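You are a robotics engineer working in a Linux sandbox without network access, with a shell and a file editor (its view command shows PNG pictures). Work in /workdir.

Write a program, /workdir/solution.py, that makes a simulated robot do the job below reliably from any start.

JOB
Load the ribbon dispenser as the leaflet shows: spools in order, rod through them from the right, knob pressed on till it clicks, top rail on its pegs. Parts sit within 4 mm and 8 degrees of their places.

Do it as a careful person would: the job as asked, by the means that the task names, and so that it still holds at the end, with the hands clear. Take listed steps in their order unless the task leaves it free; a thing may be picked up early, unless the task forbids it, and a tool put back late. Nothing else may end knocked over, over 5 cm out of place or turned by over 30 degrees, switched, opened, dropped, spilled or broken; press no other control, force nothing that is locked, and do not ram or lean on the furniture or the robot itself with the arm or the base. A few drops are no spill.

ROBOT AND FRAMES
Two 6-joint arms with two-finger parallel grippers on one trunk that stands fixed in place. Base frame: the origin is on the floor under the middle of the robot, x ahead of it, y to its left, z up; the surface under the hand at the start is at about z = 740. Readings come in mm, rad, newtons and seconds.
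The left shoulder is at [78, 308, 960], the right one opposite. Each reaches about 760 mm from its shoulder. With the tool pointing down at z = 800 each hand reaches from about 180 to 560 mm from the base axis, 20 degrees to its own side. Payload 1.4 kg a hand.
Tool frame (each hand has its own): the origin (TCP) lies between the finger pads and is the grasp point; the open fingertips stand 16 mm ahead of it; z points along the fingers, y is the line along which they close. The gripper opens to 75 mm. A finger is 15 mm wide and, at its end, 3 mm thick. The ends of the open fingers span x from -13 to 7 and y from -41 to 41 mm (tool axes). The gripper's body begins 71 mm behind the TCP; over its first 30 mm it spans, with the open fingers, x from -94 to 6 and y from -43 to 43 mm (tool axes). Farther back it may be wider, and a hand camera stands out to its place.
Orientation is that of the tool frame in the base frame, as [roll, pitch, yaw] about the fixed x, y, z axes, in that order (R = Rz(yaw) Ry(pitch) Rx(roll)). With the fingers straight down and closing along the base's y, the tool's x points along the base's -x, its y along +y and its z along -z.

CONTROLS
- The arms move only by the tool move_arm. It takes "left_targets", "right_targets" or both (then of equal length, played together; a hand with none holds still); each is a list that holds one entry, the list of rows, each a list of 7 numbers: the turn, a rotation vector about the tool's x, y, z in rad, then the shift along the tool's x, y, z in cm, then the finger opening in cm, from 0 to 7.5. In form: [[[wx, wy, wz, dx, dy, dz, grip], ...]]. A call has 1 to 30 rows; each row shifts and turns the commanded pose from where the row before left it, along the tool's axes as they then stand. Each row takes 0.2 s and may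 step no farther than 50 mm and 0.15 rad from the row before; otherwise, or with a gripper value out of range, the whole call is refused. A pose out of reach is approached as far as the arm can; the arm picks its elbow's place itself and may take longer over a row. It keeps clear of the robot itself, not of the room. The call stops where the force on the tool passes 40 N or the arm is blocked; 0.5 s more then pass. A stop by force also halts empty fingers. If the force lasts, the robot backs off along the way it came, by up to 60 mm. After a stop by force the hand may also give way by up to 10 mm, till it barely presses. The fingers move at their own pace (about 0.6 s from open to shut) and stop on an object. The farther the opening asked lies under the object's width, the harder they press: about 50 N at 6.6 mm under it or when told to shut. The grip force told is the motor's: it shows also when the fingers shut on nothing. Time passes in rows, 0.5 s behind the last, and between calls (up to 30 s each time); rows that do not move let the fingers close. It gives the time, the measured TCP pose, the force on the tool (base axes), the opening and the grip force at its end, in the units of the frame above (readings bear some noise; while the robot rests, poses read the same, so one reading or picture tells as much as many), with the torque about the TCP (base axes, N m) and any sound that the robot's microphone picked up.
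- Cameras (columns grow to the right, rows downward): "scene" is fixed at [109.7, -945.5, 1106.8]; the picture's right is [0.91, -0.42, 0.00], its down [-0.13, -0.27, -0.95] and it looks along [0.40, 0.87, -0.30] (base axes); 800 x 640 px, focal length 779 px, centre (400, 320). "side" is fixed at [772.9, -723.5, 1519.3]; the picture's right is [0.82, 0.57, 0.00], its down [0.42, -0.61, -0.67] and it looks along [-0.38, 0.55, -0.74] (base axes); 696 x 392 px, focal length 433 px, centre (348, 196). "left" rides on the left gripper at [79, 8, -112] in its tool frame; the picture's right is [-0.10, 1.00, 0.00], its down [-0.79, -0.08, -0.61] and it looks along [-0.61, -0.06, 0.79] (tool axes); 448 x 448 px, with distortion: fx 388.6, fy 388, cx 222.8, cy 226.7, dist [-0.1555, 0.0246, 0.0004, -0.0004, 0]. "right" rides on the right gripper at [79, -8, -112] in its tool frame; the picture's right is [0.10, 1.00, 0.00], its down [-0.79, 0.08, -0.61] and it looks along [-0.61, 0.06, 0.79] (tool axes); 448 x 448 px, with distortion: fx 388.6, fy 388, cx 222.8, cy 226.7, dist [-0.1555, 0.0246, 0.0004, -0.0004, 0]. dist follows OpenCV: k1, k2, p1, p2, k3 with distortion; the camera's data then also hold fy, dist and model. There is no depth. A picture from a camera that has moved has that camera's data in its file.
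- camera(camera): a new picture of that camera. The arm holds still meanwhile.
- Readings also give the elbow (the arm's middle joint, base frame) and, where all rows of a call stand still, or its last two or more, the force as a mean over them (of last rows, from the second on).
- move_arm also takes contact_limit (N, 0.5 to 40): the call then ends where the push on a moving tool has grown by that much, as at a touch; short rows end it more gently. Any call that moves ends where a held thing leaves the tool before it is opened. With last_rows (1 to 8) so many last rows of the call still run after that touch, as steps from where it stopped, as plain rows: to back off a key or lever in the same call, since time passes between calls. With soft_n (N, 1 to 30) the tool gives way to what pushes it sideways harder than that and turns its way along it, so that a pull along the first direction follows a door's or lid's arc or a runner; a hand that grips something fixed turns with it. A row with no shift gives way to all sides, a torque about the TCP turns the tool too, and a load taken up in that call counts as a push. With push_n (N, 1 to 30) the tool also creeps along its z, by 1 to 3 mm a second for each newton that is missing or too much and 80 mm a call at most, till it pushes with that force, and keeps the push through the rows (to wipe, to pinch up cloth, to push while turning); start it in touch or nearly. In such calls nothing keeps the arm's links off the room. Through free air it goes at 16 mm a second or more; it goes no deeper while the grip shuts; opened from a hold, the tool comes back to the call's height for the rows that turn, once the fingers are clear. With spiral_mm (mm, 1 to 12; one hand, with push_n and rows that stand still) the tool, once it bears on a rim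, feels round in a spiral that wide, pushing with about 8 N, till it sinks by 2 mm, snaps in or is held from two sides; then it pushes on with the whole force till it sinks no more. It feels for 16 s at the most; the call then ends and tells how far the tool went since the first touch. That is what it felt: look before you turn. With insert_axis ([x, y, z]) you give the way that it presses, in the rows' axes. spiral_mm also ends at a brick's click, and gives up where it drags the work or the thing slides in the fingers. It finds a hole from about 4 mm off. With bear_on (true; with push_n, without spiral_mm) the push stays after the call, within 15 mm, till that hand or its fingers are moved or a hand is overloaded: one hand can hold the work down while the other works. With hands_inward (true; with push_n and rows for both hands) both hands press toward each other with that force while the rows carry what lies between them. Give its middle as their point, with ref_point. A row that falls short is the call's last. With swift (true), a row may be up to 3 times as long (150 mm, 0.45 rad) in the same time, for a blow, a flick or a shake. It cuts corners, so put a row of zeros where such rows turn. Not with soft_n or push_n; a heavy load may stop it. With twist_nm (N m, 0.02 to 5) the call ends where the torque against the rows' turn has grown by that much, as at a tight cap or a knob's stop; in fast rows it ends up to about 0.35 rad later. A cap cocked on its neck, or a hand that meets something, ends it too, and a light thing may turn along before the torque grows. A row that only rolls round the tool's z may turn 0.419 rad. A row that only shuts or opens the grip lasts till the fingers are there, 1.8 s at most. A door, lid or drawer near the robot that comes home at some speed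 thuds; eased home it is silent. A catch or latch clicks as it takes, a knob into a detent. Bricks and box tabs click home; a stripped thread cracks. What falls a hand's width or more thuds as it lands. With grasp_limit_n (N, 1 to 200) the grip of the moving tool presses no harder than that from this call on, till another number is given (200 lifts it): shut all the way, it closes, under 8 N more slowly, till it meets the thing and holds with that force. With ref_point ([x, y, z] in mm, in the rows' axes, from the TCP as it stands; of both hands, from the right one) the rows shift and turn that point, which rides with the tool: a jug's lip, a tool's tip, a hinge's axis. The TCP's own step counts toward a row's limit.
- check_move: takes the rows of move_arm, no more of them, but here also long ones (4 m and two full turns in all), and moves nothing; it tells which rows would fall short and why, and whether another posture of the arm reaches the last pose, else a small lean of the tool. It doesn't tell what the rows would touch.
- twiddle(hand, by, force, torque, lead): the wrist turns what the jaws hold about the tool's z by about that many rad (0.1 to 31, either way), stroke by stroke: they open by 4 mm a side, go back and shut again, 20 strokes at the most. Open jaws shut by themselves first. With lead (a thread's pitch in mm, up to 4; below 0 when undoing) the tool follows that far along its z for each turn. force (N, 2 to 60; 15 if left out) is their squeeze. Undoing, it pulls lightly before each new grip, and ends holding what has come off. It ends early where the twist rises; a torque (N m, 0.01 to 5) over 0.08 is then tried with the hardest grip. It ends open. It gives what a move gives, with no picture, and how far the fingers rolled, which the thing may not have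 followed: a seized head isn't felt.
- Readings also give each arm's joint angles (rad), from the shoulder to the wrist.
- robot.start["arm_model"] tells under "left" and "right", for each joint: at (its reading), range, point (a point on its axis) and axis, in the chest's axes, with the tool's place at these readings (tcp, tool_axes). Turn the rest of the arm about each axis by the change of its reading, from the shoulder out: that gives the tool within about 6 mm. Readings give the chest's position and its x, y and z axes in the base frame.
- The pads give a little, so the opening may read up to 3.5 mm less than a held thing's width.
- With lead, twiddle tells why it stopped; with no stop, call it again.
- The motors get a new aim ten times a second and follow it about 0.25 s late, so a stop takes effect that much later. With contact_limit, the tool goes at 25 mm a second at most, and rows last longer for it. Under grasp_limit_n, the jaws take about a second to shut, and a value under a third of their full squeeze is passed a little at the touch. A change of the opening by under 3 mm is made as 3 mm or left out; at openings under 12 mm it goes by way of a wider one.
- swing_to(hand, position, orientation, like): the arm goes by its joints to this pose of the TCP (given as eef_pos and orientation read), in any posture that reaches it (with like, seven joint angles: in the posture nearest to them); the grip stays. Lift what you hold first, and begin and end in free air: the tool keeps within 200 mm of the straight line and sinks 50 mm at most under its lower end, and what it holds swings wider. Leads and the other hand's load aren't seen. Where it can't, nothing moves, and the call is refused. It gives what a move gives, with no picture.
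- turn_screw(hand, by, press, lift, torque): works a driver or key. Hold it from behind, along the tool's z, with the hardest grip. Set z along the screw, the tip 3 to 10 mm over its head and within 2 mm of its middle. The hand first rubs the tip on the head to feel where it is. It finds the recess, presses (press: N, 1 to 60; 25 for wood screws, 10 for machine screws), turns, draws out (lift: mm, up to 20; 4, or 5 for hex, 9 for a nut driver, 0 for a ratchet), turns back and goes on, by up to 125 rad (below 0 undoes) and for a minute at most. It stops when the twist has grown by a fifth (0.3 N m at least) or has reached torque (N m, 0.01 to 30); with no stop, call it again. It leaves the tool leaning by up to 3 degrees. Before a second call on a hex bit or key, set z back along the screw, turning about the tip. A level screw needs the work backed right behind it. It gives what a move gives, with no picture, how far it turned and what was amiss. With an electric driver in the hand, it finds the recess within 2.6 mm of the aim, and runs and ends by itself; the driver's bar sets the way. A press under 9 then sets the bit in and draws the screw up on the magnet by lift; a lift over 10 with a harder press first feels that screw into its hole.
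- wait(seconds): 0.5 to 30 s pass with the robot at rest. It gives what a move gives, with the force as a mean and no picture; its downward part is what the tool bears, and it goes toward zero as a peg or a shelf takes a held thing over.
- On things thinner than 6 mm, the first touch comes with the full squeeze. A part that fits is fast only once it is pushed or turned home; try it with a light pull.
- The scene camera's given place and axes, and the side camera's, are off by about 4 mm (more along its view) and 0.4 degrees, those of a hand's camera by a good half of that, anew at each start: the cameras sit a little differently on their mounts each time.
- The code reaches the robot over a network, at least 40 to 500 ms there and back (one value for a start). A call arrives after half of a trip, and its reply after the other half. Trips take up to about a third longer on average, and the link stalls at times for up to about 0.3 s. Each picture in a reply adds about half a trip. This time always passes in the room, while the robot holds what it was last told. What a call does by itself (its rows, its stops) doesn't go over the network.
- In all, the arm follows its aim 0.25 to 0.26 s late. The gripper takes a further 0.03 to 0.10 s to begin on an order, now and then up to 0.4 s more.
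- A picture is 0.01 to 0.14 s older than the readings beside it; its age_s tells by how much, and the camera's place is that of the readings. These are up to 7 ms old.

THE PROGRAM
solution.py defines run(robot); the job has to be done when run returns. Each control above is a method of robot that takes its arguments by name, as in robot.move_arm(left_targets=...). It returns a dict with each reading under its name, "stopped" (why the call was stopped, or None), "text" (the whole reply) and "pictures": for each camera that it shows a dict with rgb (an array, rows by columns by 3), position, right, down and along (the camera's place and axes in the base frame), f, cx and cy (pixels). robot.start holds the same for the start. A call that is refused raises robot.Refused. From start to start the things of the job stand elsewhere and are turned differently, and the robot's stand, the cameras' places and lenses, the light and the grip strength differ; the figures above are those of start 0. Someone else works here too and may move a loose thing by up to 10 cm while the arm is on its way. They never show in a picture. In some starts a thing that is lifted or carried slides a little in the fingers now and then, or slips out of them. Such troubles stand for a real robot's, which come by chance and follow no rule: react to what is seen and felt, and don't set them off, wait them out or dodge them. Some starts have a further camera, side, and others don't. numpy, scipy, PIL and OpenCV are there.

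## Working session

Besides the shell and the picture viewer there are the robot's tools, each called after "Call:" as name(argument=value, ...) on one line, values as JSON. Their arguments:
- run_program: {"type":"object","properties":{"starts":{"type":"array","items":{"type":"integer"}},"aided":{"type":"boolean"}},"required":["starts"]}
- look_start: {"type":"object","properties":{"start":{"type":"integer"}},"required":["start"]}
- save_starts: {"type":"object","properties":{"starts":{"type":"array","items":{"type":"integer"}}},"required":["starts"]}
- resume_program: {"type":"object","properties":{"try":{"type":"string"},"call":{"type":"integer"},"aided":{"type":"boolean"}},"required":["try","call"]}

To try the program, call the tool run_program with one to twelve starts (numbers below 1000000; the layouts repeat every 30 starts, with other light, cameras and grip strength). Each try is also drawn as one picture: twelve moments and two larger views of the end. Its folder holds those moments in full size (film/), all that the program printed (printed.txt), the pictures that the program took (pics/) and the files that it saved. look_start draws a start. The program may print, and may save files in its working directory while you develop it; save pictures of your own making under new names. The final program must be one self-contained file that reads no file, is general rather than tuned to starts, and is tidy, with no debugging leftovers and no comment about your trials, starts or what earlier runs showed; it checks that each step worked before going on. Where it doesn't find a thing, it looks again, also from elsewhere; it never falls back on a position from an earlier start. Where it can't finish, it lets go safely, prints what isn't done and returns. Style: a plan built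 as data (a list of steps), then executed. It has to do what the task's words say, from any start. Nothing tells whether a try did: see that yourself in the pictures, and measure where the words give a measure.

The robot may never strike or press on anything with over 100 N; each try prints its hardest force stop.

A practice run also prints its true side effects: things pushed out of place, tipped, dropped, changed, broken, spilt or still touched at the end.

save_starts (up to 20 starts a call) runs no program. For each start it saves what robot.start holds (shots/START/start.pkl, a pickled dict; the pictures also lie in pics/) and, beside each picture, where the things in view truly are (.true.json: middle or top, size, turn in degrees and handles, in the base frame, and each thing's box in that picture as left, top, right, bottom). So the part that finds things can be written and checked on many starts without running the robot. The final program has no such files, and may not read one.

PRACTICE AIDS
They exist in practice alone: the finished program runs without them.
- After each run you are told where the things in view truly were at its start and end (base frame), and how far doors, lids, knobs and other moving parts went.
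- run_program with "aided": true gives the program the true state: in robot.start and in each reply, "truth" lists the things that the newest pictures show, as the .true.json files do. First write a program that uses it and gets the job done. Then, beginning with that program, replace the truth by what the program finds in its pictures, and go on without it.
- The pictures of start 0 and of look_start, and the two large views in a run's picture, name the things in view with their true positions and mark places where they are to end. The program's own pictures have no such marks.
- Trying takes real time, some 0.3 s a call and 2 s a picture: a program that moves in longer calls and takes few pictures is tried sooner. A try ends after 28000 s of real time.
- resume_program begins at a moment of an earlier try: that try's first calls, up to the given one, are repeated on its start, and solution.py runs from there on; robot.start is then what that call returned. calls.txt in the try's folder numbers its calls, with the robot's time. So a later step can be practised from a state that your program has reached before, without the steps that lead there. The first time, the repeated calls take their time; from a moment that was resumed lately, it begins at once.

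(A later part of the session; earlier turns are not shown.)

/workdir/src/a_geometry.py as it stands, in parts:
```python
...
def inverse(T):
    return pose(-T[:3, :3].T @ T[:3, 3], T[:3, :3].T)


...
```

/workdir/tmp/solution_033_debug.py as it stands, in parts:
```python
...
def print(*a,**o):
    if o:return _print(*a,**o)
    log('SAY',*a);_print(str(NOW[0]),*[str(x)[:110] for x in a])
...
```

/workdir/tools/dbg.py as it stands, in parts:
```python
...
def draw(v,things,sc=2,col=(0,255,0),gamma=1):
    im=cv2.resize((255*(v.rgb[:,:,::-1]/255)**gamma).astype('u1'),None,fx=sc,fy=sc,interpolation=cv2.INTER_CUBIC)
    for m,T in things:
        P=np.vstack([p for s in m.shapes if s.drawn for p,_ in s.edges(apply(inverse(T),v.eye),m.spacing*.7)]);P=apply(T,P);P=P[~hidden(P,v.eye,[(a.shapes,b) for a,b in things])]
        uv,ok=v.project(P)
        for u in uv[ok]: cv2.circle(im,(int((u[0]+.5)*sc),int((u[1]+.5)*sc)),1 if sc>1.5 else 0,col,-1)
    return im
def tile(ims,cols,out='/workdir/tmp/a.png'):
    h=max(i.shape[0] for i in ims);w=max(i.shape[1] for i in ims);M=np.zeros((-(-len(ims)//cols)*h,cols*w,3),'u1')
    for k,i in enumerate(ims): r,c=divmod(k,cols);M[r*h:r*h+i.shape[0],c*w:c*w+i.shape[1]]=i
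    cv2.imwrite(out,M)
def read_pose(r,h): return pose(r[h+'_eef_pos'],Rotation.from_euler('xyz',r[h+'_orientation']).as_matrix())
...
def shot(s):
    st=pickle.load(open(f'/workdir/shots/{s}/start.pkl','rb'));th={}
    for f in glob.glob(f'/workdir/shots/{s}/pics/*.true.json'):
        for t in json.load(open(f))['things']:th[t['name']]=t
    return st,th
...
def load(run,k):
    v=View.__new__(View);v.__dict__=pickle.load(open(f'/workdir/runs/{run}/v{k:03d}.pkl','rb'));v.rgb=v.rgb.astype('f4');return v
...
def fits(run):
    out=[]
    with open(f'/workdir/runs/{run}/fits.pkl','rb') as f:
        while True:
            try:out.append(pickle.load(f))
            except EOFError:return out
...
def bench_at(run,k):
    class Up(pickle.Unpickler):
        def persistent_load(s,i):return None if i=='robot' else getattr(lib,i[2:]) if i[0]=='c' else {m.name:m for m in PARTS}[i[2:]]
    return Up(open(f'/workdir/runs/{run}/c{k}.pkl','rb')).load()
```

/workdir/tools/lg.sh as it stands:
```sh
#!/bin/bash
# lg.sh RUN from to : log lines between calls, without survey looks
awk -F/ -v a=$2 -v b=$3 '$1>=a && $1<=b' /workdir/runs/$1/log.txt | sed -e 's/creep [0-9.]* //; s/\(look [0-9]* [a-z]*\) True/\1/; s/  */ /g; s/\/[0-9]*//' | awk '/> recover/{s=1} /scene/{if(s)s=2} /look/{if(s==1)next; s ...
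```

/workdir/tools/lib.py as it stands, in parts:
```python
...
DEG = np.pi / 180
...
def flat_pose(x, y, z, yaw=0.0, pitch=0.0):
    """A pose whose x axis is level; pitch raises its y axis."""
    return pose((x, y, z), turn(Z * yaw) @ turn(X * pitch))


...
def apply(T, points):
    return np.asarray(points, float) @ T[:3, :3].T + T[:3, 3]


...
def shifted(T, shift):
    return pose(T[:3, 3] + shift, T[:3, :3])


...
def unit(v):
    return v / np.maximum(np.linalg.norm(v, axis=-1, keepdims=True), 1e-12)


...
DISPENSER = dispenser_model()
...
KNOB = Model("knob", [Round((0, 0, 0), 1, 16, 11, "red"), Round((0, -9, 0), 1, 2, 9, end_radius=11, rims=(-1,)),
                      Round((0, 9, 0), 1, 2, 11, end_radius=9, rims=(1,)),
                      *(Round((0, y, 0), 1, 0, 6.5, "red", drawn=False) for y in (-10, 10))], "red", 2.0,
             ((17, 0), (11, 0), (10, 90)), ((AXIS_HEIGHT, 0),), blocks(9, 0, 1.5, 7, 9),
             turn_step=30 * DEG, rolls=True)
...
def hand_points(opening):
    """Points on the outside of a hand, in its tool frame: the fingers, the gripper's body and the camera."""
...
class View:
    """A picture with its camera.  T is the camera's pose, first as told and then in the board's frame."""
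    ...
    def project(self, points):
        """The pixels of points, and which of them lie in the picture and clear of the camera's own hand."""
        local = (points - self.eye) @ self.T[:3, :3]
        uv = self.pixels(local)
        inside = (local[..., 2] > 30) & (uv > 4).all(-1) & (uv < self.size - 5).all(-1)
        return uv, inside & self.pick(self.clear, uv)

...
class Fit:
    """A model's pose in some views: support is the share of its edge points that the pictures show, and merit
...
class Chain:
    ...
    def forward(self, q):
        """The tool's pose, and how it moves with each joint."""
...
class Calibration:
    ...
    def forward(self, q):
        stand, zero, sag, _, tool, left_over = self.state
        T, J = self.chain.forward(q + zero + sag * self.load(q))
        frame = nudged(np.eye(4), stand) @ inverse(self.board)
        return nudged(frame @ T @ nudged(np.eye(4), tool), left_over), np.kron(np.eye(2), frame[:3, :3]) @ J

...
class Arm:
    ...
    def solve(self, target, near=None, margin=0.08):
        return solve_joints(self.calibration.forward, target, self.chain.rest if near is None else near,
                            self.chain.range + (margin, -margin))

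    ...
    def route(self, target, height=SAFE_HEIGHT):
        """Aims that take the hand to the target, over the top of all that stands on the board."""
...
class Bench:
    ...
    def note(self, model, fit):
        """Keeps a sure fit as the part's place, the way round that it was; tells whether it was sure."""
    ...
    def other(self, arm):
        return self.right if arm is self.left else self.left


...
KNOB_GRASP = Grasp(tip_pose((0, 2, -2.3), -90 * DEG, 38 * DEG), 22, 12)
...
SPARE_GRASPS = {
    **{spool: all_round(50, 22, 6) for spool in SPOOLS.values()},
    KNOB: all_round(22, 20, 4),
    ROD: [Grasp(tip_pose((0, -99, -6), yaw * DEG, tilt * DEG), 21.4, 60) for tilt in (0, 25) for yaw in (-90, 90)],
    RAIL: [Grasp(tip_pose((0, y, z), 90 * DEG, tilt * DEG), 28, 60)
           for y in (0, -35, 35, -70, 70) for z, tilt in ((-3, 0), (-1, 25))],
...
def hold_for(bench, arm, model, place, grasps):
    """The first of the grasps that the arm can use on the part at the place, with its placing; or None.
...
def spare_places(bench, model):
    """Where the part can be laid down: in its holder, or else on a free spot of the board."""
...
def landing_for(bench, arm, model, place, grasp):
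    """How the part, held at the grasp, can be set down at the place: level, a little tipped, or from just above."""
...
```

View /workdir/tmp/a.png

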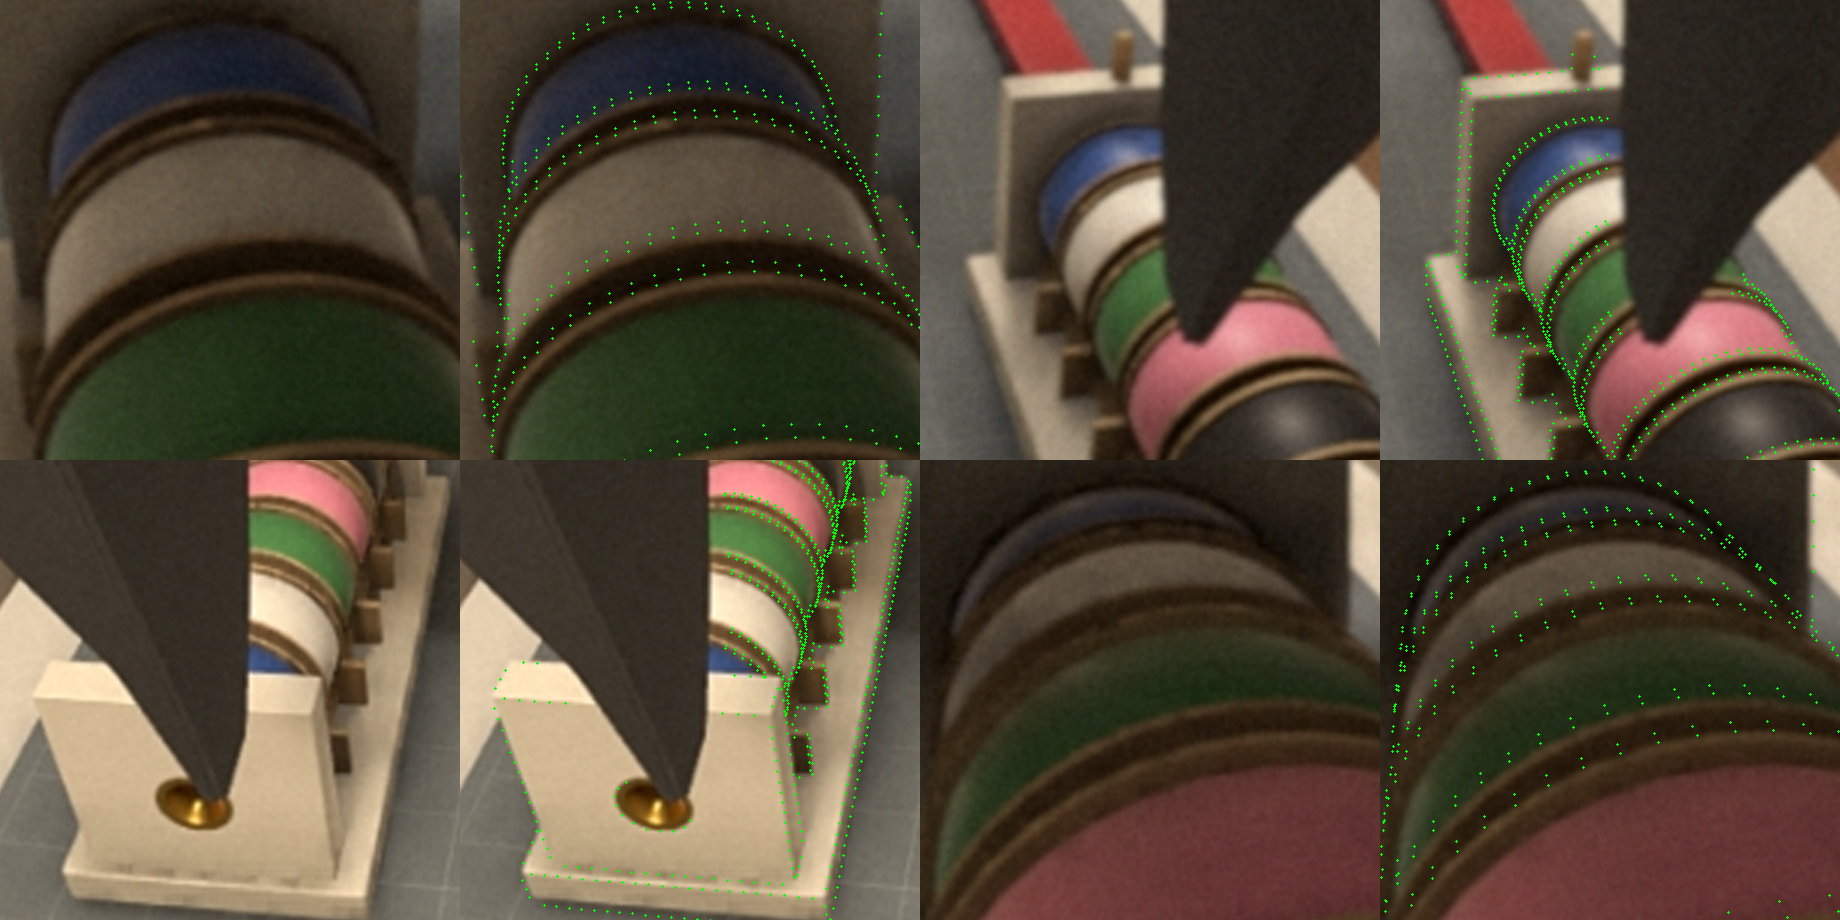

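```bash
cd /workdir; tools/lg.sh 034_start1032 325 475 | grep -v "fit dispenser" | head -90
```

```text
326 at rod 110.00 [ -0.7 105.59 37.62] [-2.1 0.6 0.1]
326 at knob -10 [ 0.03 95.13 39.59] [-1.6 1. 1. ]
331 SAY press the knob on: STAGED slip of knob, hand at [-89. 85. 57.], opening 20
331 > recover press the knob on
331 > free_hands
337 > put_down left
363 scene 83
363 fit knob [ 1.7 9.4 0.1 -3.9 0.1 -3.1] sup 0.40 merit 0.15 n 321
363 FIND knob [-92.8 234.8 9. ] yaw 93.64 pitch 1.09 sup 0.67 merit 0.57
363 FIND knob [ -88.4 -219.6 38. ] yaw 6.21 pitch -3.57 sup 0.29 merit 0.15
363 fit knob [ 0.1 -3.2 -0.1 -0. 0. -1.3] sup 0.60 merit 0.49 n 292
363 > lay_ready left knob
367 look 84 left [ 0.4 0.6 -0.2 0.1 0.1 0.2] at [-91. 238. 87.] grip 74.80
367 fit knob [-0.2 1. -0. 0. 0. -3.4] sup 0.42 merit 0.34 n 96
367 FIND knob [-92.4 233.3 9.6] yaw 148.22 pitch 89.54 sup 0.88 merit 0.67
367 FIND knob [0. 0. 0.] yaw -0.00 pitch 0.00 sup 0.00 merit 0.00
367 fit knob [-0.2 0. -0. 0. -0. -0. ] sup 0.89 merit 0.71 n 95
367 > lay_ready left knob
370 look 85 left [ 0.8 0.1 0.2 0. -0.2 -0.1] at [-92. 271. 85.] grip 74.80
370 fit knob [-0.1 -0.1 -0.1 -0. 0. 0. ] sup 0.95 merit 0.73 n 96
370 > grip left knob
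374 look 86 left [-0.1 -0.4 0.4 -0. 0. -0.1] at [-92. 241. 19.] grip 49.80
374 fit knob [-0. -0.2 -0. -0. 0. -0. ] sup 0.77 merit 0.61 n 96
375 > put_down left
377 SAY press the knob on: the left hand stopped 42 mm short of its aim
377 > recover press the knob on
377 > free_hands
382 > put_down left
408 scene 95
408 fit knob [ 1.1 2.3 0.7 -0.1 -0.2 -3.2] sup 0.25 merit 0.04 n 324
408 FIND knob [-93.5 225.7 9.7] yaw -10.03 pitch 89.18 sup 0.82 merit 0.54
408 FIND knob [ -89. -216.3 37. ] yaw 11.62 pitch 0.94 sup 0.27 merit 0.14
408 > lay_ready left knob
412 look 96 left [ 0.1 -0.1 -0. -0. 0. -0.1] at [-95. 263. 84.] grip 75.00
412 fit knob [ 0. -0.1 -0.1 -0. -0. -0. ] sup 0.97 merit 0.74 n 96
412 > grip left knob
417 look 97 left [-0.3 -0.3 0.5 -0.1 -0.1 0. ] at [-92. 234. 19.] grip 50.00
417 fit knob [-0.1 -0.1 -0.1 -0. -0. 0. ] sup 0.77 merit 0.60 n 96
418 > put_down left
420 SAY press the knob on: the left hand stopped 44 mm short of its aim
420 > recover press the knob on
420 > free_hands
425 > put_down left
451 scene 106
451 fit knob [-1.1 1.2 -2.7 3. -0.6 -4.1] sup 0.32 merit 0.14 n 328
451 FIND knob [-97. 200.2 17. ] yaw 15.33 pitch 0.02 sup 0.67 merit 0.59
451 FIND knob [ -87.3 -222.4 39.4] yaw 13.02 pitch 0.83 sup 0.26 merit 0.14
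451 fit knob [ 0. 0. 0. 0. 0. -0.1] sup 0.66 merit 0.58 n 319
456 look 107 right [ 0.2 0.3 -0.2 0. -0.1 0.1] at [ -87. -124. 114.] grip 74.60
456 > grip right rod
460 look 108 right [ 0. 0.7 0.3 0.1 -0.1 0. ] at [ -88. -124. 49.] grip 49.70
461 at rod 110.00 [ -0.39 107.46 40.65] [0.3 0.2 0.5]
461 at rod 110.00 [ -0.39 107.46 40.65] [0.3 0.2 0.5]
462 at rod 110.00 [ -0.39 107.46 40.65] [0.3 0.2 0.5]
462 at rod 110.00 [ -0.39 107.46 40.65] [0.3 0.2 0.5]
462 at rod 110.00 [ -0.39 107.46 40.65] [0.3 0.2 0.5]
462 at rod 110.00 [ -0.39 107.46 40.65] [0.3 0.2 0.5]
462 at rod 110.00 [ -0.39 107.46 40.65] [0.3 0.2 0.5]
463 at rod 110.00 [ -1.16 107.69 40.39] [-0.6 0.7 0.3]
465 look 109 left [-0.4 0. -0.4 -0.1 0.1 0. ] at [-108. 94. 137.] grip 75.00
465 at rod 110.00 [ -1.02 108.29 40.2 ] [-0.6 0.7 0.3]
468 look 110 left [-0.3 -0. 0.1 -0. 0. -0.1] at [-107. 234. 93.] grip 75.00
468 fit knob [-0.1 -0.5 -0. -0. -0. 4.8] sup 0.62 merit 0.59 n 95
468 > grip left knob
472 look 111 left [ 0.3 0.8 0.5 -0. -0.1 0.2] at [-101. 211. 28.] grip 51.60
472 fit knob [ 1. -3.5 0. 0. 0. -1.2] sup 0.48 merit 0.42 n 94
472 SAY press the knob on: the knob doesn't show between the fingers
472 > recover press the knob on
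472 > free_hands
```

```bash
cd /workdir; tools/lg.sh 034_start1041 255 345 | grep -v "fit dispenser" | head -60; echo; tools/lg.sh 034_start1037 262 312 | head -50
```

```text
255 at rod 110.00 [-0.81 90.91 39.38] [-1.4 0.4 0. ]
257 look 58 left [ 0.1 0.1 0.1 -0. -0. -0. ] at [-59. 94. 138.] grip 74.90
257 at rod 110.00 [-0.82 90.92 39.36] [-1.4 0.4 0. ]
261 SAY push the rod through: STAGED slip of rod, hand at [ -38. -129. 43.], opening 21
261 > recover push the rod through
261 > free_hands
268 > put_down right
294 scene 67
294 fit rod [ 1.4 3.9 -0.1 -0. -0. 0. ] sup 0.70 merit 0.34 n 624
299 look 68 right [-0.4 -1. -0.1 -0. -0.1 -0.1] at [ 104. -337. 92.] grip 74.90
299 fit rod [-0.3 -0.2 -0. 0. 0. 0.2] sup 0.70 merit 0.50 n 80
299 > grip right rod
303 look 69 right [-0.2 0.1 0.3 -0. -0.1 0. ] at [ 109. -337. 27.] grip 49.70
303 fit rod [ 0.2 0. 0. -0. -0. -0.2] sup 0.65 merit 0.50 n 85
304 at rod 110.00 [ 147.22 -106.06 22.04] [-2.8 0.7 0.8]
308 look 70 left [ 0.4 0.1 0. -0. -0. 0.1] at [-100. -96. 163.] grip 74.90
311 at rod 110.00 [ 1.01 -116.53 40.85] [-0.6 -0.5 0.1]
313 look 71 right [-0.1 -0.5 -0.1 -0. 0. -0.1] at [ -37. -348. 48.] grip 20.50
315 look 72 left [-0.2 0. -0.2 0. 0. -0. ] at [-100. -96. 162.] grip 74.90
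316 scene 73
316 fit rod [ 0.4 -0.3 1.9 1.2 0. 0.5] sup 0.58 merit 0.45 n 393
316 fit rod [ 0.5 -0.3 3.8 1.2 0. 0.5] sup 0.58 merit 0.45 n 393
316 fit rod [ 0.6 2.6 7.5 1.4 -0. 0.6] sup 0.59 merit 0.42 n 395
316 fit rod [ 0.5 6.8 12.7 1.6 -0. 0.7] sup 0.53 merit 0.38 n 396
316 fit rod [ 0.3 -2.9 -5.1 -0.7 -0.1 0.9] sup 0.34 merit 0.19 n 400
316 fit rod [ 0.6 5. 11.3 5.4 0.1 0.5] sup 0.29 merit 0.11 n 406
316 fit rod [ 0.2 -4.4 -3.6 0.8 -0.2 0.6] sup 0.32 merit 0.14 n 388
316 fit rod [ 0.2 -0.9 -2.1 -0.9 0.4 1.1] sup 0.23 merit 0.07 n 422
316 fit rod [-0.2 -2.6 -2.1 0.7 -0.4 0.5] sup 0.30 merit 0.11 n 361
316 fit rod [ 0.2 -3.4 -3.4 -3.7 0.7 0.9] sup 0.16 merit 0.06 n 394
316 at rod 110.00 [ 0.29 -117.29 44.89] [ 0.1 -0.3 -0.7]
318 at rod 110.00 [ -0.41 -97.11 40.97] [ 0.3 -1.1 0.3]
318 at rod 110.00 [ -0.41 -97.11 40.97] [ 0.3 -1.1 0.3]
318 at rod 110.00 [ -0.41 -97.11 40.97] [ 0.3 -1.1 0.3]
318 at rod 110.00 [ -0.41 -97.11 40.97] [ 0.3 -1.1 0.3]
318 at rod 110.00 [ -0.41 -97.11 40.97] [ 0.3 -1.1 0.3]
319 at rod 110.00 [ 0.96 -74.03 37.94] [-1.1 -1.1 0.4]
322 look 74 left [ 0.1 -0.7 0.5 -0. -0.1 -0. ] at [-59. 94. 138.] grip 74.90
322 at rod 110.00 [ -1.73 -69.63 39.76] [-2. 0.3 0.1]
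324 at rod 110.00 [ -0.67 -21.55 40.74] [-2.4 0.2 -0.3]
326 look 75 left [ 0.3 -0.4 0.3 -0. -0.1 0. ] at [-59. 93. 138.] grip 74.90
326 at rod 110.00 [ -0.66 -21.55 40.75] [-2.4 0.2 -0.3]
328 at rod 110.00 [-1.13 29.14 40.02] [-2.8 -1.1 -1. ]
330 look 76 left [ 0.2 -0.1 0.1 -0.1 -0.1 -0. ] at [-59. 93. 138.] grip 74.90
330 at rod 110.00 [-1.21 29.1 40.02] [-2.8 -1.1 -1. ]
332 at rod 110.00 [-1.71 67.28 39.19] [-1.5 -0.6 -0.9]
334 look 77 left [ 0.2 0.1 -0. -0. 0. 0. ] at [-59. 94. 138.] grip 74.90
334 at rod 110.00 [-1.8 67.33 39.18] [-1.5 -0.6 -0.9]
335 at rod 110.00 [ 0.99 91.05 40.96] [1.8 0.1 0.3]
337 look 78 left [ 0.1 -0.1 0.1 -0. -0. 0. ] at [-59. 93. 138.] grip 74.90
337 at rod 110.00 [ 1.02 91.03 40.94] [1.8 0.1 0.3]
338 at rod 110.00 [ 0.54 106.52 40.62] [0. 0.4 0.1]
340 look 79 left [ 0.1 -0.1 0.1 -0.1 -0.1 0. ] at [-58. 93. 138.] grip 74.90
340 at rod 110.00 [ 0.55 106.39 40.62] [0. 0.4 0.1]
340 STEP 11 press the knob on real 1509
343 look 80 left [ 0.2 0.3 0.4 -0. 0. 0. ] at [-94. 236. 92.] grip 74.90
343 fit knob [-0.1 -0.2 -0. -0. -0. -0.3] sup 0.86 merit 0.78 n 96
343 > grip left knob

262 at rod 110.00 [ 0.44 -97.13 40.16] [-0.1 -0.3 0.3]
262 at rod 110.00 [ 0.44 -97.13 40.16] [-0.1 -0.3 0.3]
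262 at rod 110.00 [ 0.44 -97.13 40.16] [-0.1 -0.3 0.3]
262 at rod 110.00 [ 0.44 -97.13 40.16] [-0.1 -0.3 0.3]
262 at rod 110.00 [ 0.44 -97.13 40.16] [-0.1 -0.3 0.3]
263 at rod 110.00 [ 1.19 -70.88 40.53] [0.7 0.6 0.1]
265 look 61 left [ 0.3 0.2 -0.2 -0.1 0.1 0. ] at [ 9. 79. 136.] grip 75.00
265 fit dispenser [ 0.1 -0.7 -0.1 -0.2 -0.1 0.1] sup 0.78 merit 0.62 n 248
265 fit dispenser [ 0.1 -0.7 -0.1 -0.2 -0.1 0.1] sup 0.78 merit 0.62 n 248
265 at rod 110.00 [ 0.97 -70.22 40.52] [0.7 0.6 0.1]
269 SAY push the rod through: STAGED slip of rod, hand at [ 44. -267. 52.], opening 0
269 > recover push the rod through
269 > free_hands
297 scene 70
297 fit rod [ 5. -3.2 -0. -0.1 0. 0. ] sup 0.20 merit 0.03 n 535
297 FIND rod [ 48.3 -167.3 20.3] yaw -2.45 pitch -0.44 sup 0.57 merit 0.45
297 FIND rod [ 39.2 -167.7 34.8] yaw 2.14 pitch 6.54 sup 0.83 merit 0.77
297 fit rod [-1.6 -0.5 2.6 0.2 -0. 0.2] sup 0.63 merit 0.51 n 541
302 look 71 right [ 0.5 -0.2 -0.3 -0.1 0.1 -0. ] at [ 43. -273. 95.] grip 75.00
302 fit rod [ 0.3 -1.2 -0.2 0.8 0. -0.1] sup 0.80 merit 0.77 n 82
302 > grip right rod
306 look 72 right [ 0.2 0.2 0.3 0. -0.1 0. ] at [ 43. -269. 30.] grip 49.00
306 fit rod [-0.1 -0.2 1.5 -0.5 -0. 0. ] sup 0.77 merit 0.74 n 83
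307 at rod 110.00 [ 0.09 -24.3 49.14] [-1.2 0.6 0.2]
307 at rod 110.00 [ 0.09 -24.3 49.14] [-1.2 0.6 0.2]
311 look 73 left [-0.1 0.5 -0.3 0. -0. -0. ] at [ -23. -109. 161.] grip 75.00
311 fit dispenser [-0.3 -1.9 0. -0. 0. 2. ] sup 0.25 merit 0.06 n 159
311 fit dispenser [-0.3 -1.9 0. -0. 0. 2. ] sup 0.25 merit 0.06 n 159
311 FIND dispenser [ 26.9 -82.6 0. ] yaw 13.34 pitch 0.00 sup 0.25 merit 0.08
311 FIND dispenser [0. 0. 0.] yaw -0.00 pitch 0.00 sup 0.00 merit 0.00
311 SAY push the rod through: the dispenser isn't where it was seen
311 > recover push the rod through
311 > free_hands
```

```bash
cd /workdir; awk '$1>=331 && $1<=340 || $1>=374 && $1<=383 || $1>=418 && $1<=426' runs/034_start1032/moves.txt; grep -E "^ *(37[5-9]|38[0-2]) " runs/034_start1032/calls.txt | cut -c1-200; grep -E "^(37[5-9]|38[0-2])/" runs/034_start1032/log.txt | cut -c1-200
```

```text
333 left 10 [-0.5 -0.   0.2  0.1 -0.1 -0.2] F [-0.9  0.1 -0.3]
336 right 8 [ 0.9 -0.3 -0.3 -0.1 -0.1 -0.1] F [-1.2 -1.3 -0.8]
337 right 21 [ 0.9 -0.6  2.  -0.3 -0.3  0.1] F [ 1.1 -1.1  0.9]
338 left 14 [-1.3 -0.4 -0.7  0.1  0.  -0.1] F [-1.  -0.4 -0.6]
339 left 23 [-0.2 -1.1  4.6 -0.6  0.   0.2] F [-1.8 -0.5  1.3]
377 left 29 [-4.4  6.4 41.7  3.1  3.9 -1.6] F [-3.4  4.9 12.2]
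381 right 8 [ 0.1  0.2  1.1 -0.  -0.  -0. ] F [-0.5  0.2 -1. ]
382 right 6 [-0.5  0.1 -1.7 -0.1  0.2  0.3] F [ 1.6 -1.3 -0.3]
383 left 15 [-1.2 -2.2  9.9  0.1  0.2  0.2] F [-0.6  2.   1.9]
420 left 29 [-5.7  5.3 43.3  3.5  4.2 -1.4] F [-3.3  4.  12.6]
424 right 8 [ 0.3  0.   2.  -0.  -0.3  0. ] F [ 0.8 -0.1  0.4]
425 right 6 [-0.8  0.7 -0.7 -0.1  0.3  0.2] F [-1.5  0.7 -1.9]
426 left 15 [-1.8 -0.7  7.1 -0.2 -0.   0.4] F [-3.4  3.2  3. ]
375 1058.5 s move_arm
376 1065.4 s move_arm
377 1067.0 s move_arm
378 1068.3 s wait
379 1069.7 s wait
380 1070.9 s move_arm
381 1073.3 s move_arm
382 1075.3 s move_arm
375/1058  > put_down left
377/1067 SAY press the knob on: the left hand stopped 42 mm short of its aim
377/1067  > recover press the knob on
377/1067  > free_hands
382/1075  > put_down left
```

```bash
cd /workdir/tools; cat > /tmp/v2.py <<'E'
from dbg import *
run='034_start1032';F=fits(run)
b=bench_at(run,11)
K=[T for n,vs,T,_,_ in F if n=='knob' and 86 in vs][-1]
b.right.held=None
b.note(KNOB,Fit(K,1,100,1));print(b.places[KNOB],b.places[DISPENSER][:3,3],b.homes[KNOB][:3,3])
worker=b.left;model=KNOB;grasps=[KNOB_GRASP]
picks = [(arm, grasp) for arm in (worker, b.other(worker)) for grasp in SPARE_GRASPS[model] if hold_for(b, arm, model, b.places[model], [grasp])]
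goals = (place for place in spare_places(b, model) if picks and hold_for(b, worker, model, place, grasps))
for place, (arm, grasp) in ((place, pick) for place in goals for pick in picks):
    if (hand := landing_for(b, arm, model, place, grasp)) is not None:
        print(arm.name,place,hand,sep='\n');print(apply(hand,hand_points(50))[-15:]);print(arm.solve(hand)/DEG,arm.chain.range/DEG);break
for m,T in b.places.items():print(m.name,T[:3,3])
v=load(run,86);print(v.hand)
E
PYTHONPATH=.:$PYTHONPATH python3 /tmp/v2.py; ls ../runs/034_start1032/film
```

```text
[[  1.     0.     0.   -92.75]
 [  0.     0.    -1.   233.04]
 [  0.     1.     0.     9.96]
 [  0.     0.     0.     1.  ]] [-89.31 -22.07  -0.05] [-95.1  200.12  17.1 ]
left
[[  1.     0.     0.   -95.1 ]
 [ -0.     1.     0.   200.12]
 [  0.     0.     1.    17.1 ]
 [  0.     0.     0.     1.  ]]
[[ -0.    -1.    -0.   -95.06]
 [ -0.71   0.    -0.71 208.89]
 [  0.71   0.    -0.71  25.3 ]
 [  0.     0.     0.     1.  ]]
[[ -64.84  253.29  157.53]
 [ -79.84  253.36  157.53]
 [ -94.84  253.43  157.53]
 [-109.84  253.51  157.53]
 [-124.84  253.58  157.53]
 [ -65.05  210.86  163.19]
 [ -80.05  210.93  163.19]
 [ -95.05  211.01  163.19]
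 [-110.05  211.08  163.19]
 [-125.05  211.15  163.19]
 [ -65.04  213.69  185.82]
 [ -80.04  213.76  185.82]
 [ -95.04  213.84  185.82]
 [-110.04  213.91  185.82]
 [-125.04  213.98  185.82]]
[ -1.85  46.27 114.42  26.14  45.31  83.95] [[-148.  173.]
 [ -88.  118.]
 [   2.  175.]
 [ -88.   88.]
 [   2.  178.]
 [-118.  118.]]
dispenser [-89.31 -22.07  -0.05]
rod [-89.31 -24.57  40.55]
rail [ -99.99 -239.75   11.28]
red spool [-89.59  45.58  40.52]
black spool [-89.4   19.67  40.49]
pink spool [-89.71  -8.84  40.51]
green spool [-89.67 -34.84  40.51]
white spool [-89.43 -61.44  40.51]
blue spool [-88.93 -88.69  40.49]
yellow spool [  5.01 335.17  27.71]
knob [-92.75 233.04   9.96]
[[  0.     1.     0.   -91.99]
 [  0.71  -0.    -0.71 241.26]
 [ -0.71   0.    -0.71  19.12]
 [  0.     0.     0.     1.  ]]
00_0s.png
01_88s.png
02_132s.png
03_214s.png
04_345s.png
05_533s.png
06_703s.png
07_962s.png
08_1131s.png
09_1362s.png
10_1526s.png
11_1594s.png
```

```bash
cd /workdir/tools; cat > /tmp/v3.py <<'E'
from dbg import *
run='034_start1032'
b=bench_at(run,11);print(b.board[:3,3])
ims=[cv2.imread(f'/workdir/runs/{run}/film/08_1131s.png')]+[load(run,k).rgb[:,:,::-1].astype('u1') for k in (95,)]
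tile(ims,2)
E
PYTHONPATH=.:$PYTHONPATH python3 /tmp/v3.py
```

```text
[479.78 -51.29 746.  ]
```

View /workdir/tmp/a.png

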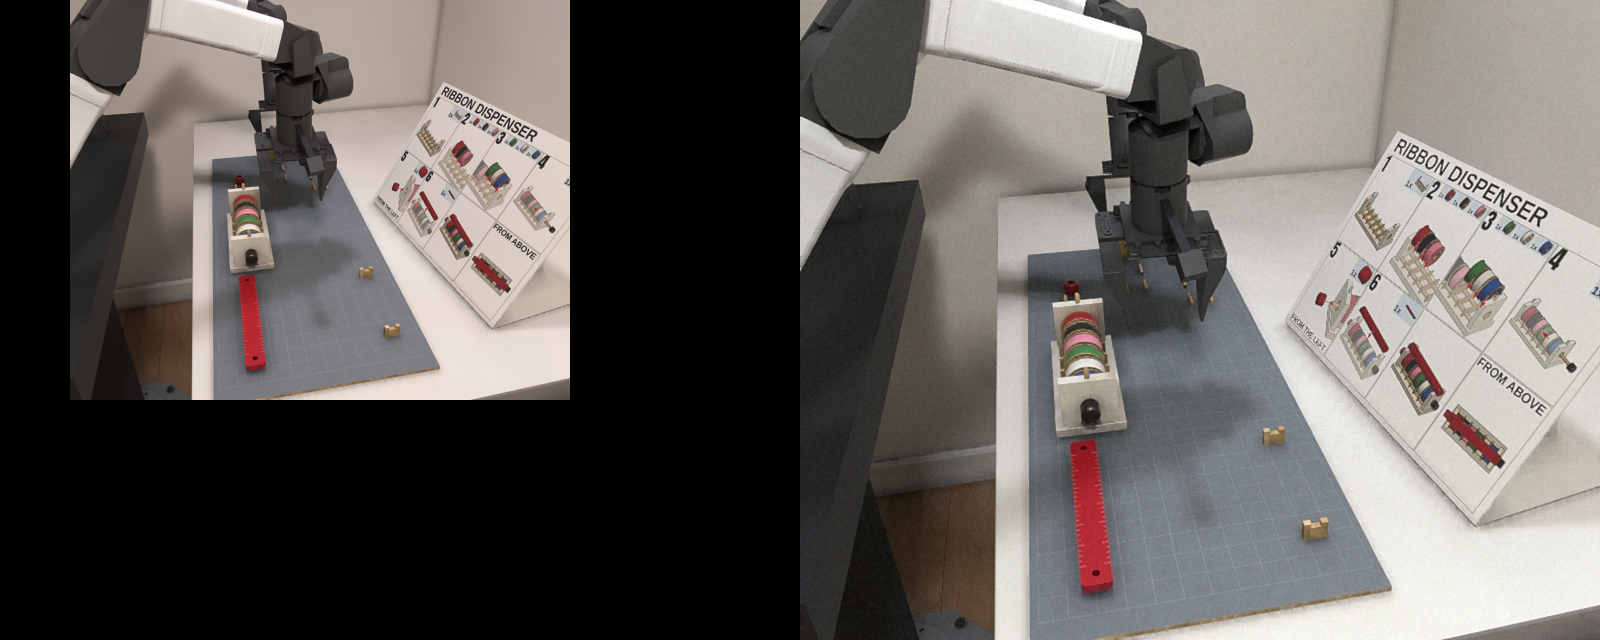

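```bash
cd /workdir/tools; cat > /tmp/v4.py <<'E'
from dbg import *
best=[]
for s in range(30):
    st,th=shot(s);v=View(st['pictures']['scene']);T=read_pose(st,'right')
    uv,ok=v.project(apply(T,np.array([[0,0,0],[-140,0,-200.],[100,0,-150]])))
    if ok.all():best.append((abs(unit(v.eye-T[:3,3])@T[:3,1]),s))
best.sort(reverse=True);print(best[:5]);ims=[]
for _,s in best[:2]:
    st,th=shot(s);v=View(st['pictures']['scene']);T=read_pose(st,'right')
    im=draw(v,[],3,gamma=.6)
    for x in range(-160,121,20):
        for z in range(-260,21,20):
            u=(v.project(apply(T,np.array([x,0,z],float)))[0]+.5)*3
            cv2.circle(im,(int(u[0]),int(u[1])),3 if x%100==0 and z%100==0 else 1,(0,0,255) if x%100==0 or z%100==0 else (0,255,0),-1)
    c=(v.project(apply(T,np.array([-20,0,-120.])))[0]*3).astype(int)
    ims.append(im[max(c[1]-450,0):c[1]+450,max(c[0]-450,0):c[0]+450])
tile(ims,2)
E
PYTHONPATH=.:$PYTHONPATH python3 /tmp/v4.py
```

```text
[(np.float64(0.9614641616614843), 17), (np.float64(0.8886039482026268), 26), (np.float64(0.8766731084397896), 21), (np.float64(0.8415266234024417), 11), (np.float64(0.8102613815369195), 25)]
```

View /workdir/tmp/a.png

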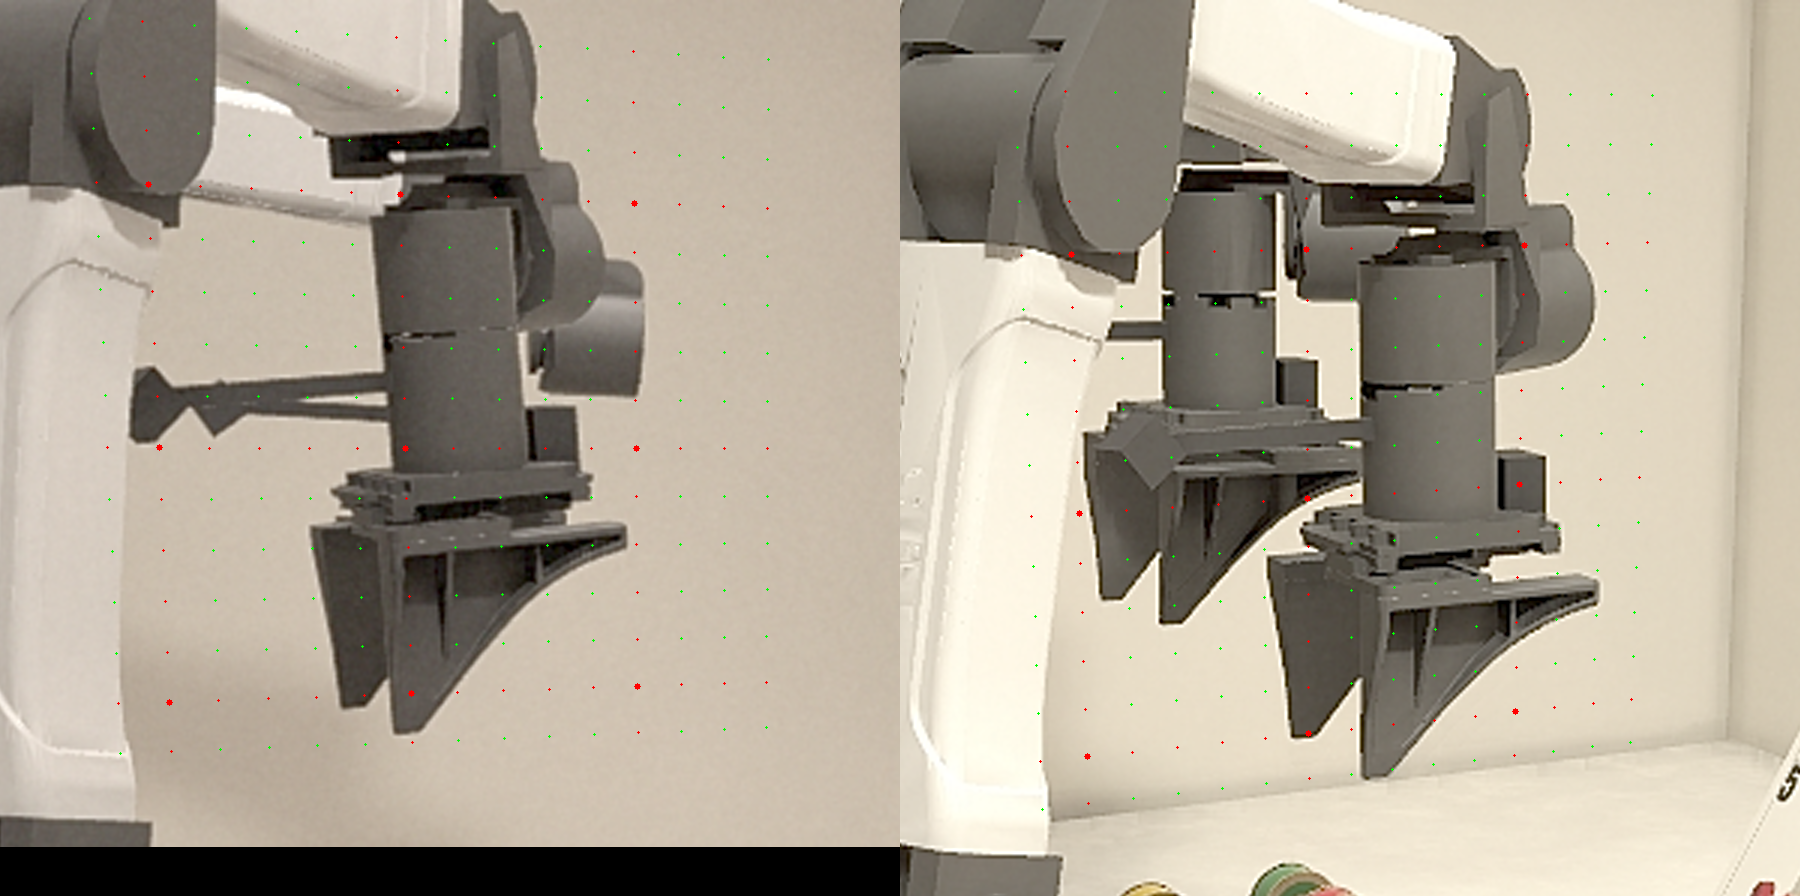

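```bash
cd /workdir/tools; cat > /tmp/v2.py <<'E'
from dbg import *
run='034_start1032';F=fits(run)
b=bench_at(run,11);b.right.held=None
for k in (84,85,86):print(k,[ (T[:3,3].round(1),T[:3,1].round(2)) for n,vs,T,_,_ in F if n=='knob' and k in vs])
for sign in (1,-1):
  K=flat_pose(-92.4,233.3,10,0,sign*np.pi/2)
  b.places[KNOB]=K
  worker=b.left;model=KNOB;grasps=[KNOB_GRASP]
  picks = [(arm, grasp) for arm in (worker, b.other(worker)) for grasp in SPARE_GRASPS[model] if hold_for(b, arm, model, b.places[model], [grasp])]
  goals = (place for place in spare_places(b, model) if picks and hold_for(b, worker, model, place, grasps))
  for place, (arm, grasp) in ((place, pick) for place in goals for pick in picks):
    if (hand := landing_for(b, arm, model, place, grasp)) is not None:
        g=hold_for(b,arm,model,K,[grasp]);H=K@g.hand
        print(sign,arm.name,H,hand,sep='\n');break
  arm.goal=arm.solve(H)
  aims=arm.route(shifted(hand,15*Z));print(len(aims))
  for q in aims[::3]:
    T=arm.calibration.forward(q)[0];print((q/DEG).round(),T[:3,3].round(),apply(T,hand_points(22))[:,2].min().round())
E
PYTHONPATH=.:$PYTHONPATH python3 /tmp/v2.py
```

```text
84 [(array([-93. , 232.7,  11. ]), array([ 1.  , -0.02, -0.  ])), (array([-92.4, 233.3,   9.6]), array([-0.  , -0.01,  1.  ])), (array([0., 0., 0.]), array([0., 1., 0.])), (array([-92.6, 233.3,  10. ]), array([-0., -0.,  1.]))]
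85 [(array([-92.7, 233.3,   9.9]), array([-0., -0., -1.]))]
86 [(array([-92.7, 233. ,  10. ]), array([-0., -0., -1.]))]
1
left
[[ -0.24  -0.94   0.24 -95.21]
 [ -0.66   0.34   0.66 225.59]
 [ -0.71   0.    -0.71  18.77]
 [  0.     0.     0.     1.  ]]
[[ -0.    -1.    -0.   -95.06]
 [ -0.71   0.    -0.71 208.89]
 [  0.71   0.    -0.71  25.3 ]
 [  0.     0.     0.     1.  ]]
30
[ 33.  40. 104.  49. 134. 105.] [-90. 223.  35.] 19.0
[ 33.  31.  99.  63. 134. 105.] [-91. 226. 109.] 94.0
[ 32.  28.  98.  67. 133. 104.] [-95. 226. 133.] 117.0
[ 28.  23. 101.  62. 122.  99.] [-95. 224. 133.] 116.0
[ 19.  19. 105.  55. 102.  93.] [-94. 220. 134.] 116.0
[  9.  21. 109.  50.  78.  89.] [-97. 216. 125.] 108.0
[  1.  25. 111.  47.  57.  85.] [-97. 212. 126.] 110.0
[ -2.  30. 113.  45.  46.  84.] [-97. 210. 126.] 110.0
[ -2.  35. 114.  39.  45.  84.] [-97. 210.  95.] 77.0
[ -2.  44. 114.  28.  45.  84.] [-93. 210.  39.] 21.0
-1
left
[[ -0.     1.    -0.   -92.4 ]
 [  0.71   0.    -0.71 241.5 ]
 [ -0.71  -0.    -0.71  18.77]
 [  0.     0.     0.     1.  ]]
[[ -0.09   0.99   0.1  -96.29]
 [  0.71  -0.     0.71 191.36]
 [  0.7    0.14  -0.7   25.22]
 [  0.     0.     0.     1.  ]]
29
[  3.  34. 115.  32.  45. -89.] [-86. 241.  35.] 19.0
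[  3.  24. 110.  47.  45. -89.] [-88. 242. 109.] 94.0
[  4.  20. 108.  52.  47. -88.] [-93. 240. 133.] 117.0
[ 11.  17. 109.  49.  60. -79.] [-97. 235. 133.] 116.0
[ 24.  20. 105.  53.  84. -67.] [-104.  225.  129.] 112.0
[ 36.  30.  96.  63. 107. -54.] [-113.  214.  130.] 113.0
[ 43.  43.  84.  77. 122. -41.] [-120.  205.  130.] 113.0
[ 45.  50.  79.  85. 127. -35.] [-123.  201.  129.] 106.0
[ 44.  60.  73.  79. 127. -36.] [-101.  196.   69.] 47.0
[ 43.  67.  68.  77. 127. -37.] [-92. 192.  37.] 15.0
```

```bash
cd /workdir; tools/lg.sh 034_start1023 100 141 | grep -v "fit dispenser" | head -30; awk '$1>=134 && $1<=141' runs/034_start1023/moves.txt; cd tools; cat > /tmp/v5.py <<'E'
from dbg import *
run='034_start1023';F=fits(run)
b=bench_at(run,5);D=b.places[DISPENSER]
for n,vs,T,s,m in F:
    if n=='pink spool' and s>0.3 and len(vs)==1:print(vs,(inverse(D)@T)[:3,3],(inverse(D)@T)[:3,1],s,m)
E
PYTHONPATH=.:$PYTHONPATH python3 /tmp/v5.py | head; sed -n '/^def hidden/,/^def /p;/^def points_on/,/^def /p' ../src/a_geometry.py
```

```text
103 SAY load the pink spool: STAGED slip of pink spool, hand at [-98. -3. 109.], opening 0
103 > recover load the pink spool
103 > free_hands
131 scene 32
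131 fit pink spool [ 1.5 3. -0.1 0. 0. 6.1] sup 0.25 merit 0.01 n 640
131 FIND pink spool [ -99.8 -137.1 15. ] yaw -5.26 pitch 65.99 sup 0.37 merit 0.02
131 FIND pink spool [-96.2 2. 51.4] yaw 2.38 pitch -12.45 sup 0.89 merit 0.73
135 look 33 left [ 0.6 0.5 0.1 -0.1 -0. 0.2] at [-96. 34. 119.] grip 74.50
135 fit pink spool [-0.1 -0.3 -0.4 -2. -0.1 -0.3] sup 0.85 merit 0.75 n 108
135 > grip left pink spool
140 look 34 left [ 0.3 -0.2 0.6 -0.1 -0.1 0.1] at [-97. 6. 52.] grip 74.50
140 fit pink spool [-0.3 -0.6 0. 0.6 -0. -0.6] sup 1.00 merit 0.20 n 14
140 SAY load the pink spool: the pink spool doesn't show between the fingers
140 > recover load the pink spool
140 > free_hands
136 left 6 [-1.2 -0.4 -0.1 -0.1  0.2  0.1] F [-2.7  1.5 -0.5]
137 left 19 [ 1.8 -1.2 -0.1 -0.1 -0.1  0. ] F [-0.8  0.4  0.3]
138 left 17 [-0.7 -0.8  0.1  0.1  0.1 -0.2] F [-1.2  0.5  0.3]
[21] [192.06 184.81  27.63] [-0.01  1.    0.  ] 0.7352941176470589 0.5055295699701728
[22] [192.04 184.8   27.66] [-0.01  1.    0.  ] 0.8319327731092437 0.5185346298053778
[23] [  0.24   9.96 104.32] [-0.  1.  0.] 0.87248322147651 0.7575271500852359
[33] [ 1.91 18.42 50.34] [-0.04  0.95 -0.31] 0.8518518518518519 0.7511620797927154
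[34] [ 1.65 17.83 50.35] [-0.03  0.95 -0.31] 1.0 0.20468215545440976
[44] [ 1.99 18.29 50.25] [-0.04  0.95 -0.32] 0.8807339449541285 0.7929430269374044
[45] [ 1.51 18.26 50.37] [-0.04  0.95 -0.31] 0.8571428571428571 0.15183653360078672
[55] [ 1.93 18.22 50.22] [-0.04  0.95 -0.32] 0.8623853211009175 0.767040434719983
[56] [ 1.63 17.65 50.25] [-0.04  0.95 -0.3 ] 0.9166666666666666 0.1943285796852185
[66] [ 1.95 18.33 50.3 ] [-0.04  0.95 -0.32] 0.8807339449541285 0.7252872959666221
def points_on(things):
    """Points on the things, given as (shapes, pose) pairs."""
    return np.vstack([apply(T, points) for shapes, T in things for shape in shapes for points, _ in shape.surface(8)])


def hidden(points, eye, things):
def hidden(points, eye, things):
    """Which points the things, as (shapes, pose) pairs, hide from the eye."""
    out = np.zeros(len(points), bool)
    for shapes, T in things:
        local, local_eye = apply(inverse(T), points), apply(inverse(T), eye)
        for shape in shapes:
            out |= shape.blocks(local, local_eye)
    return out
```

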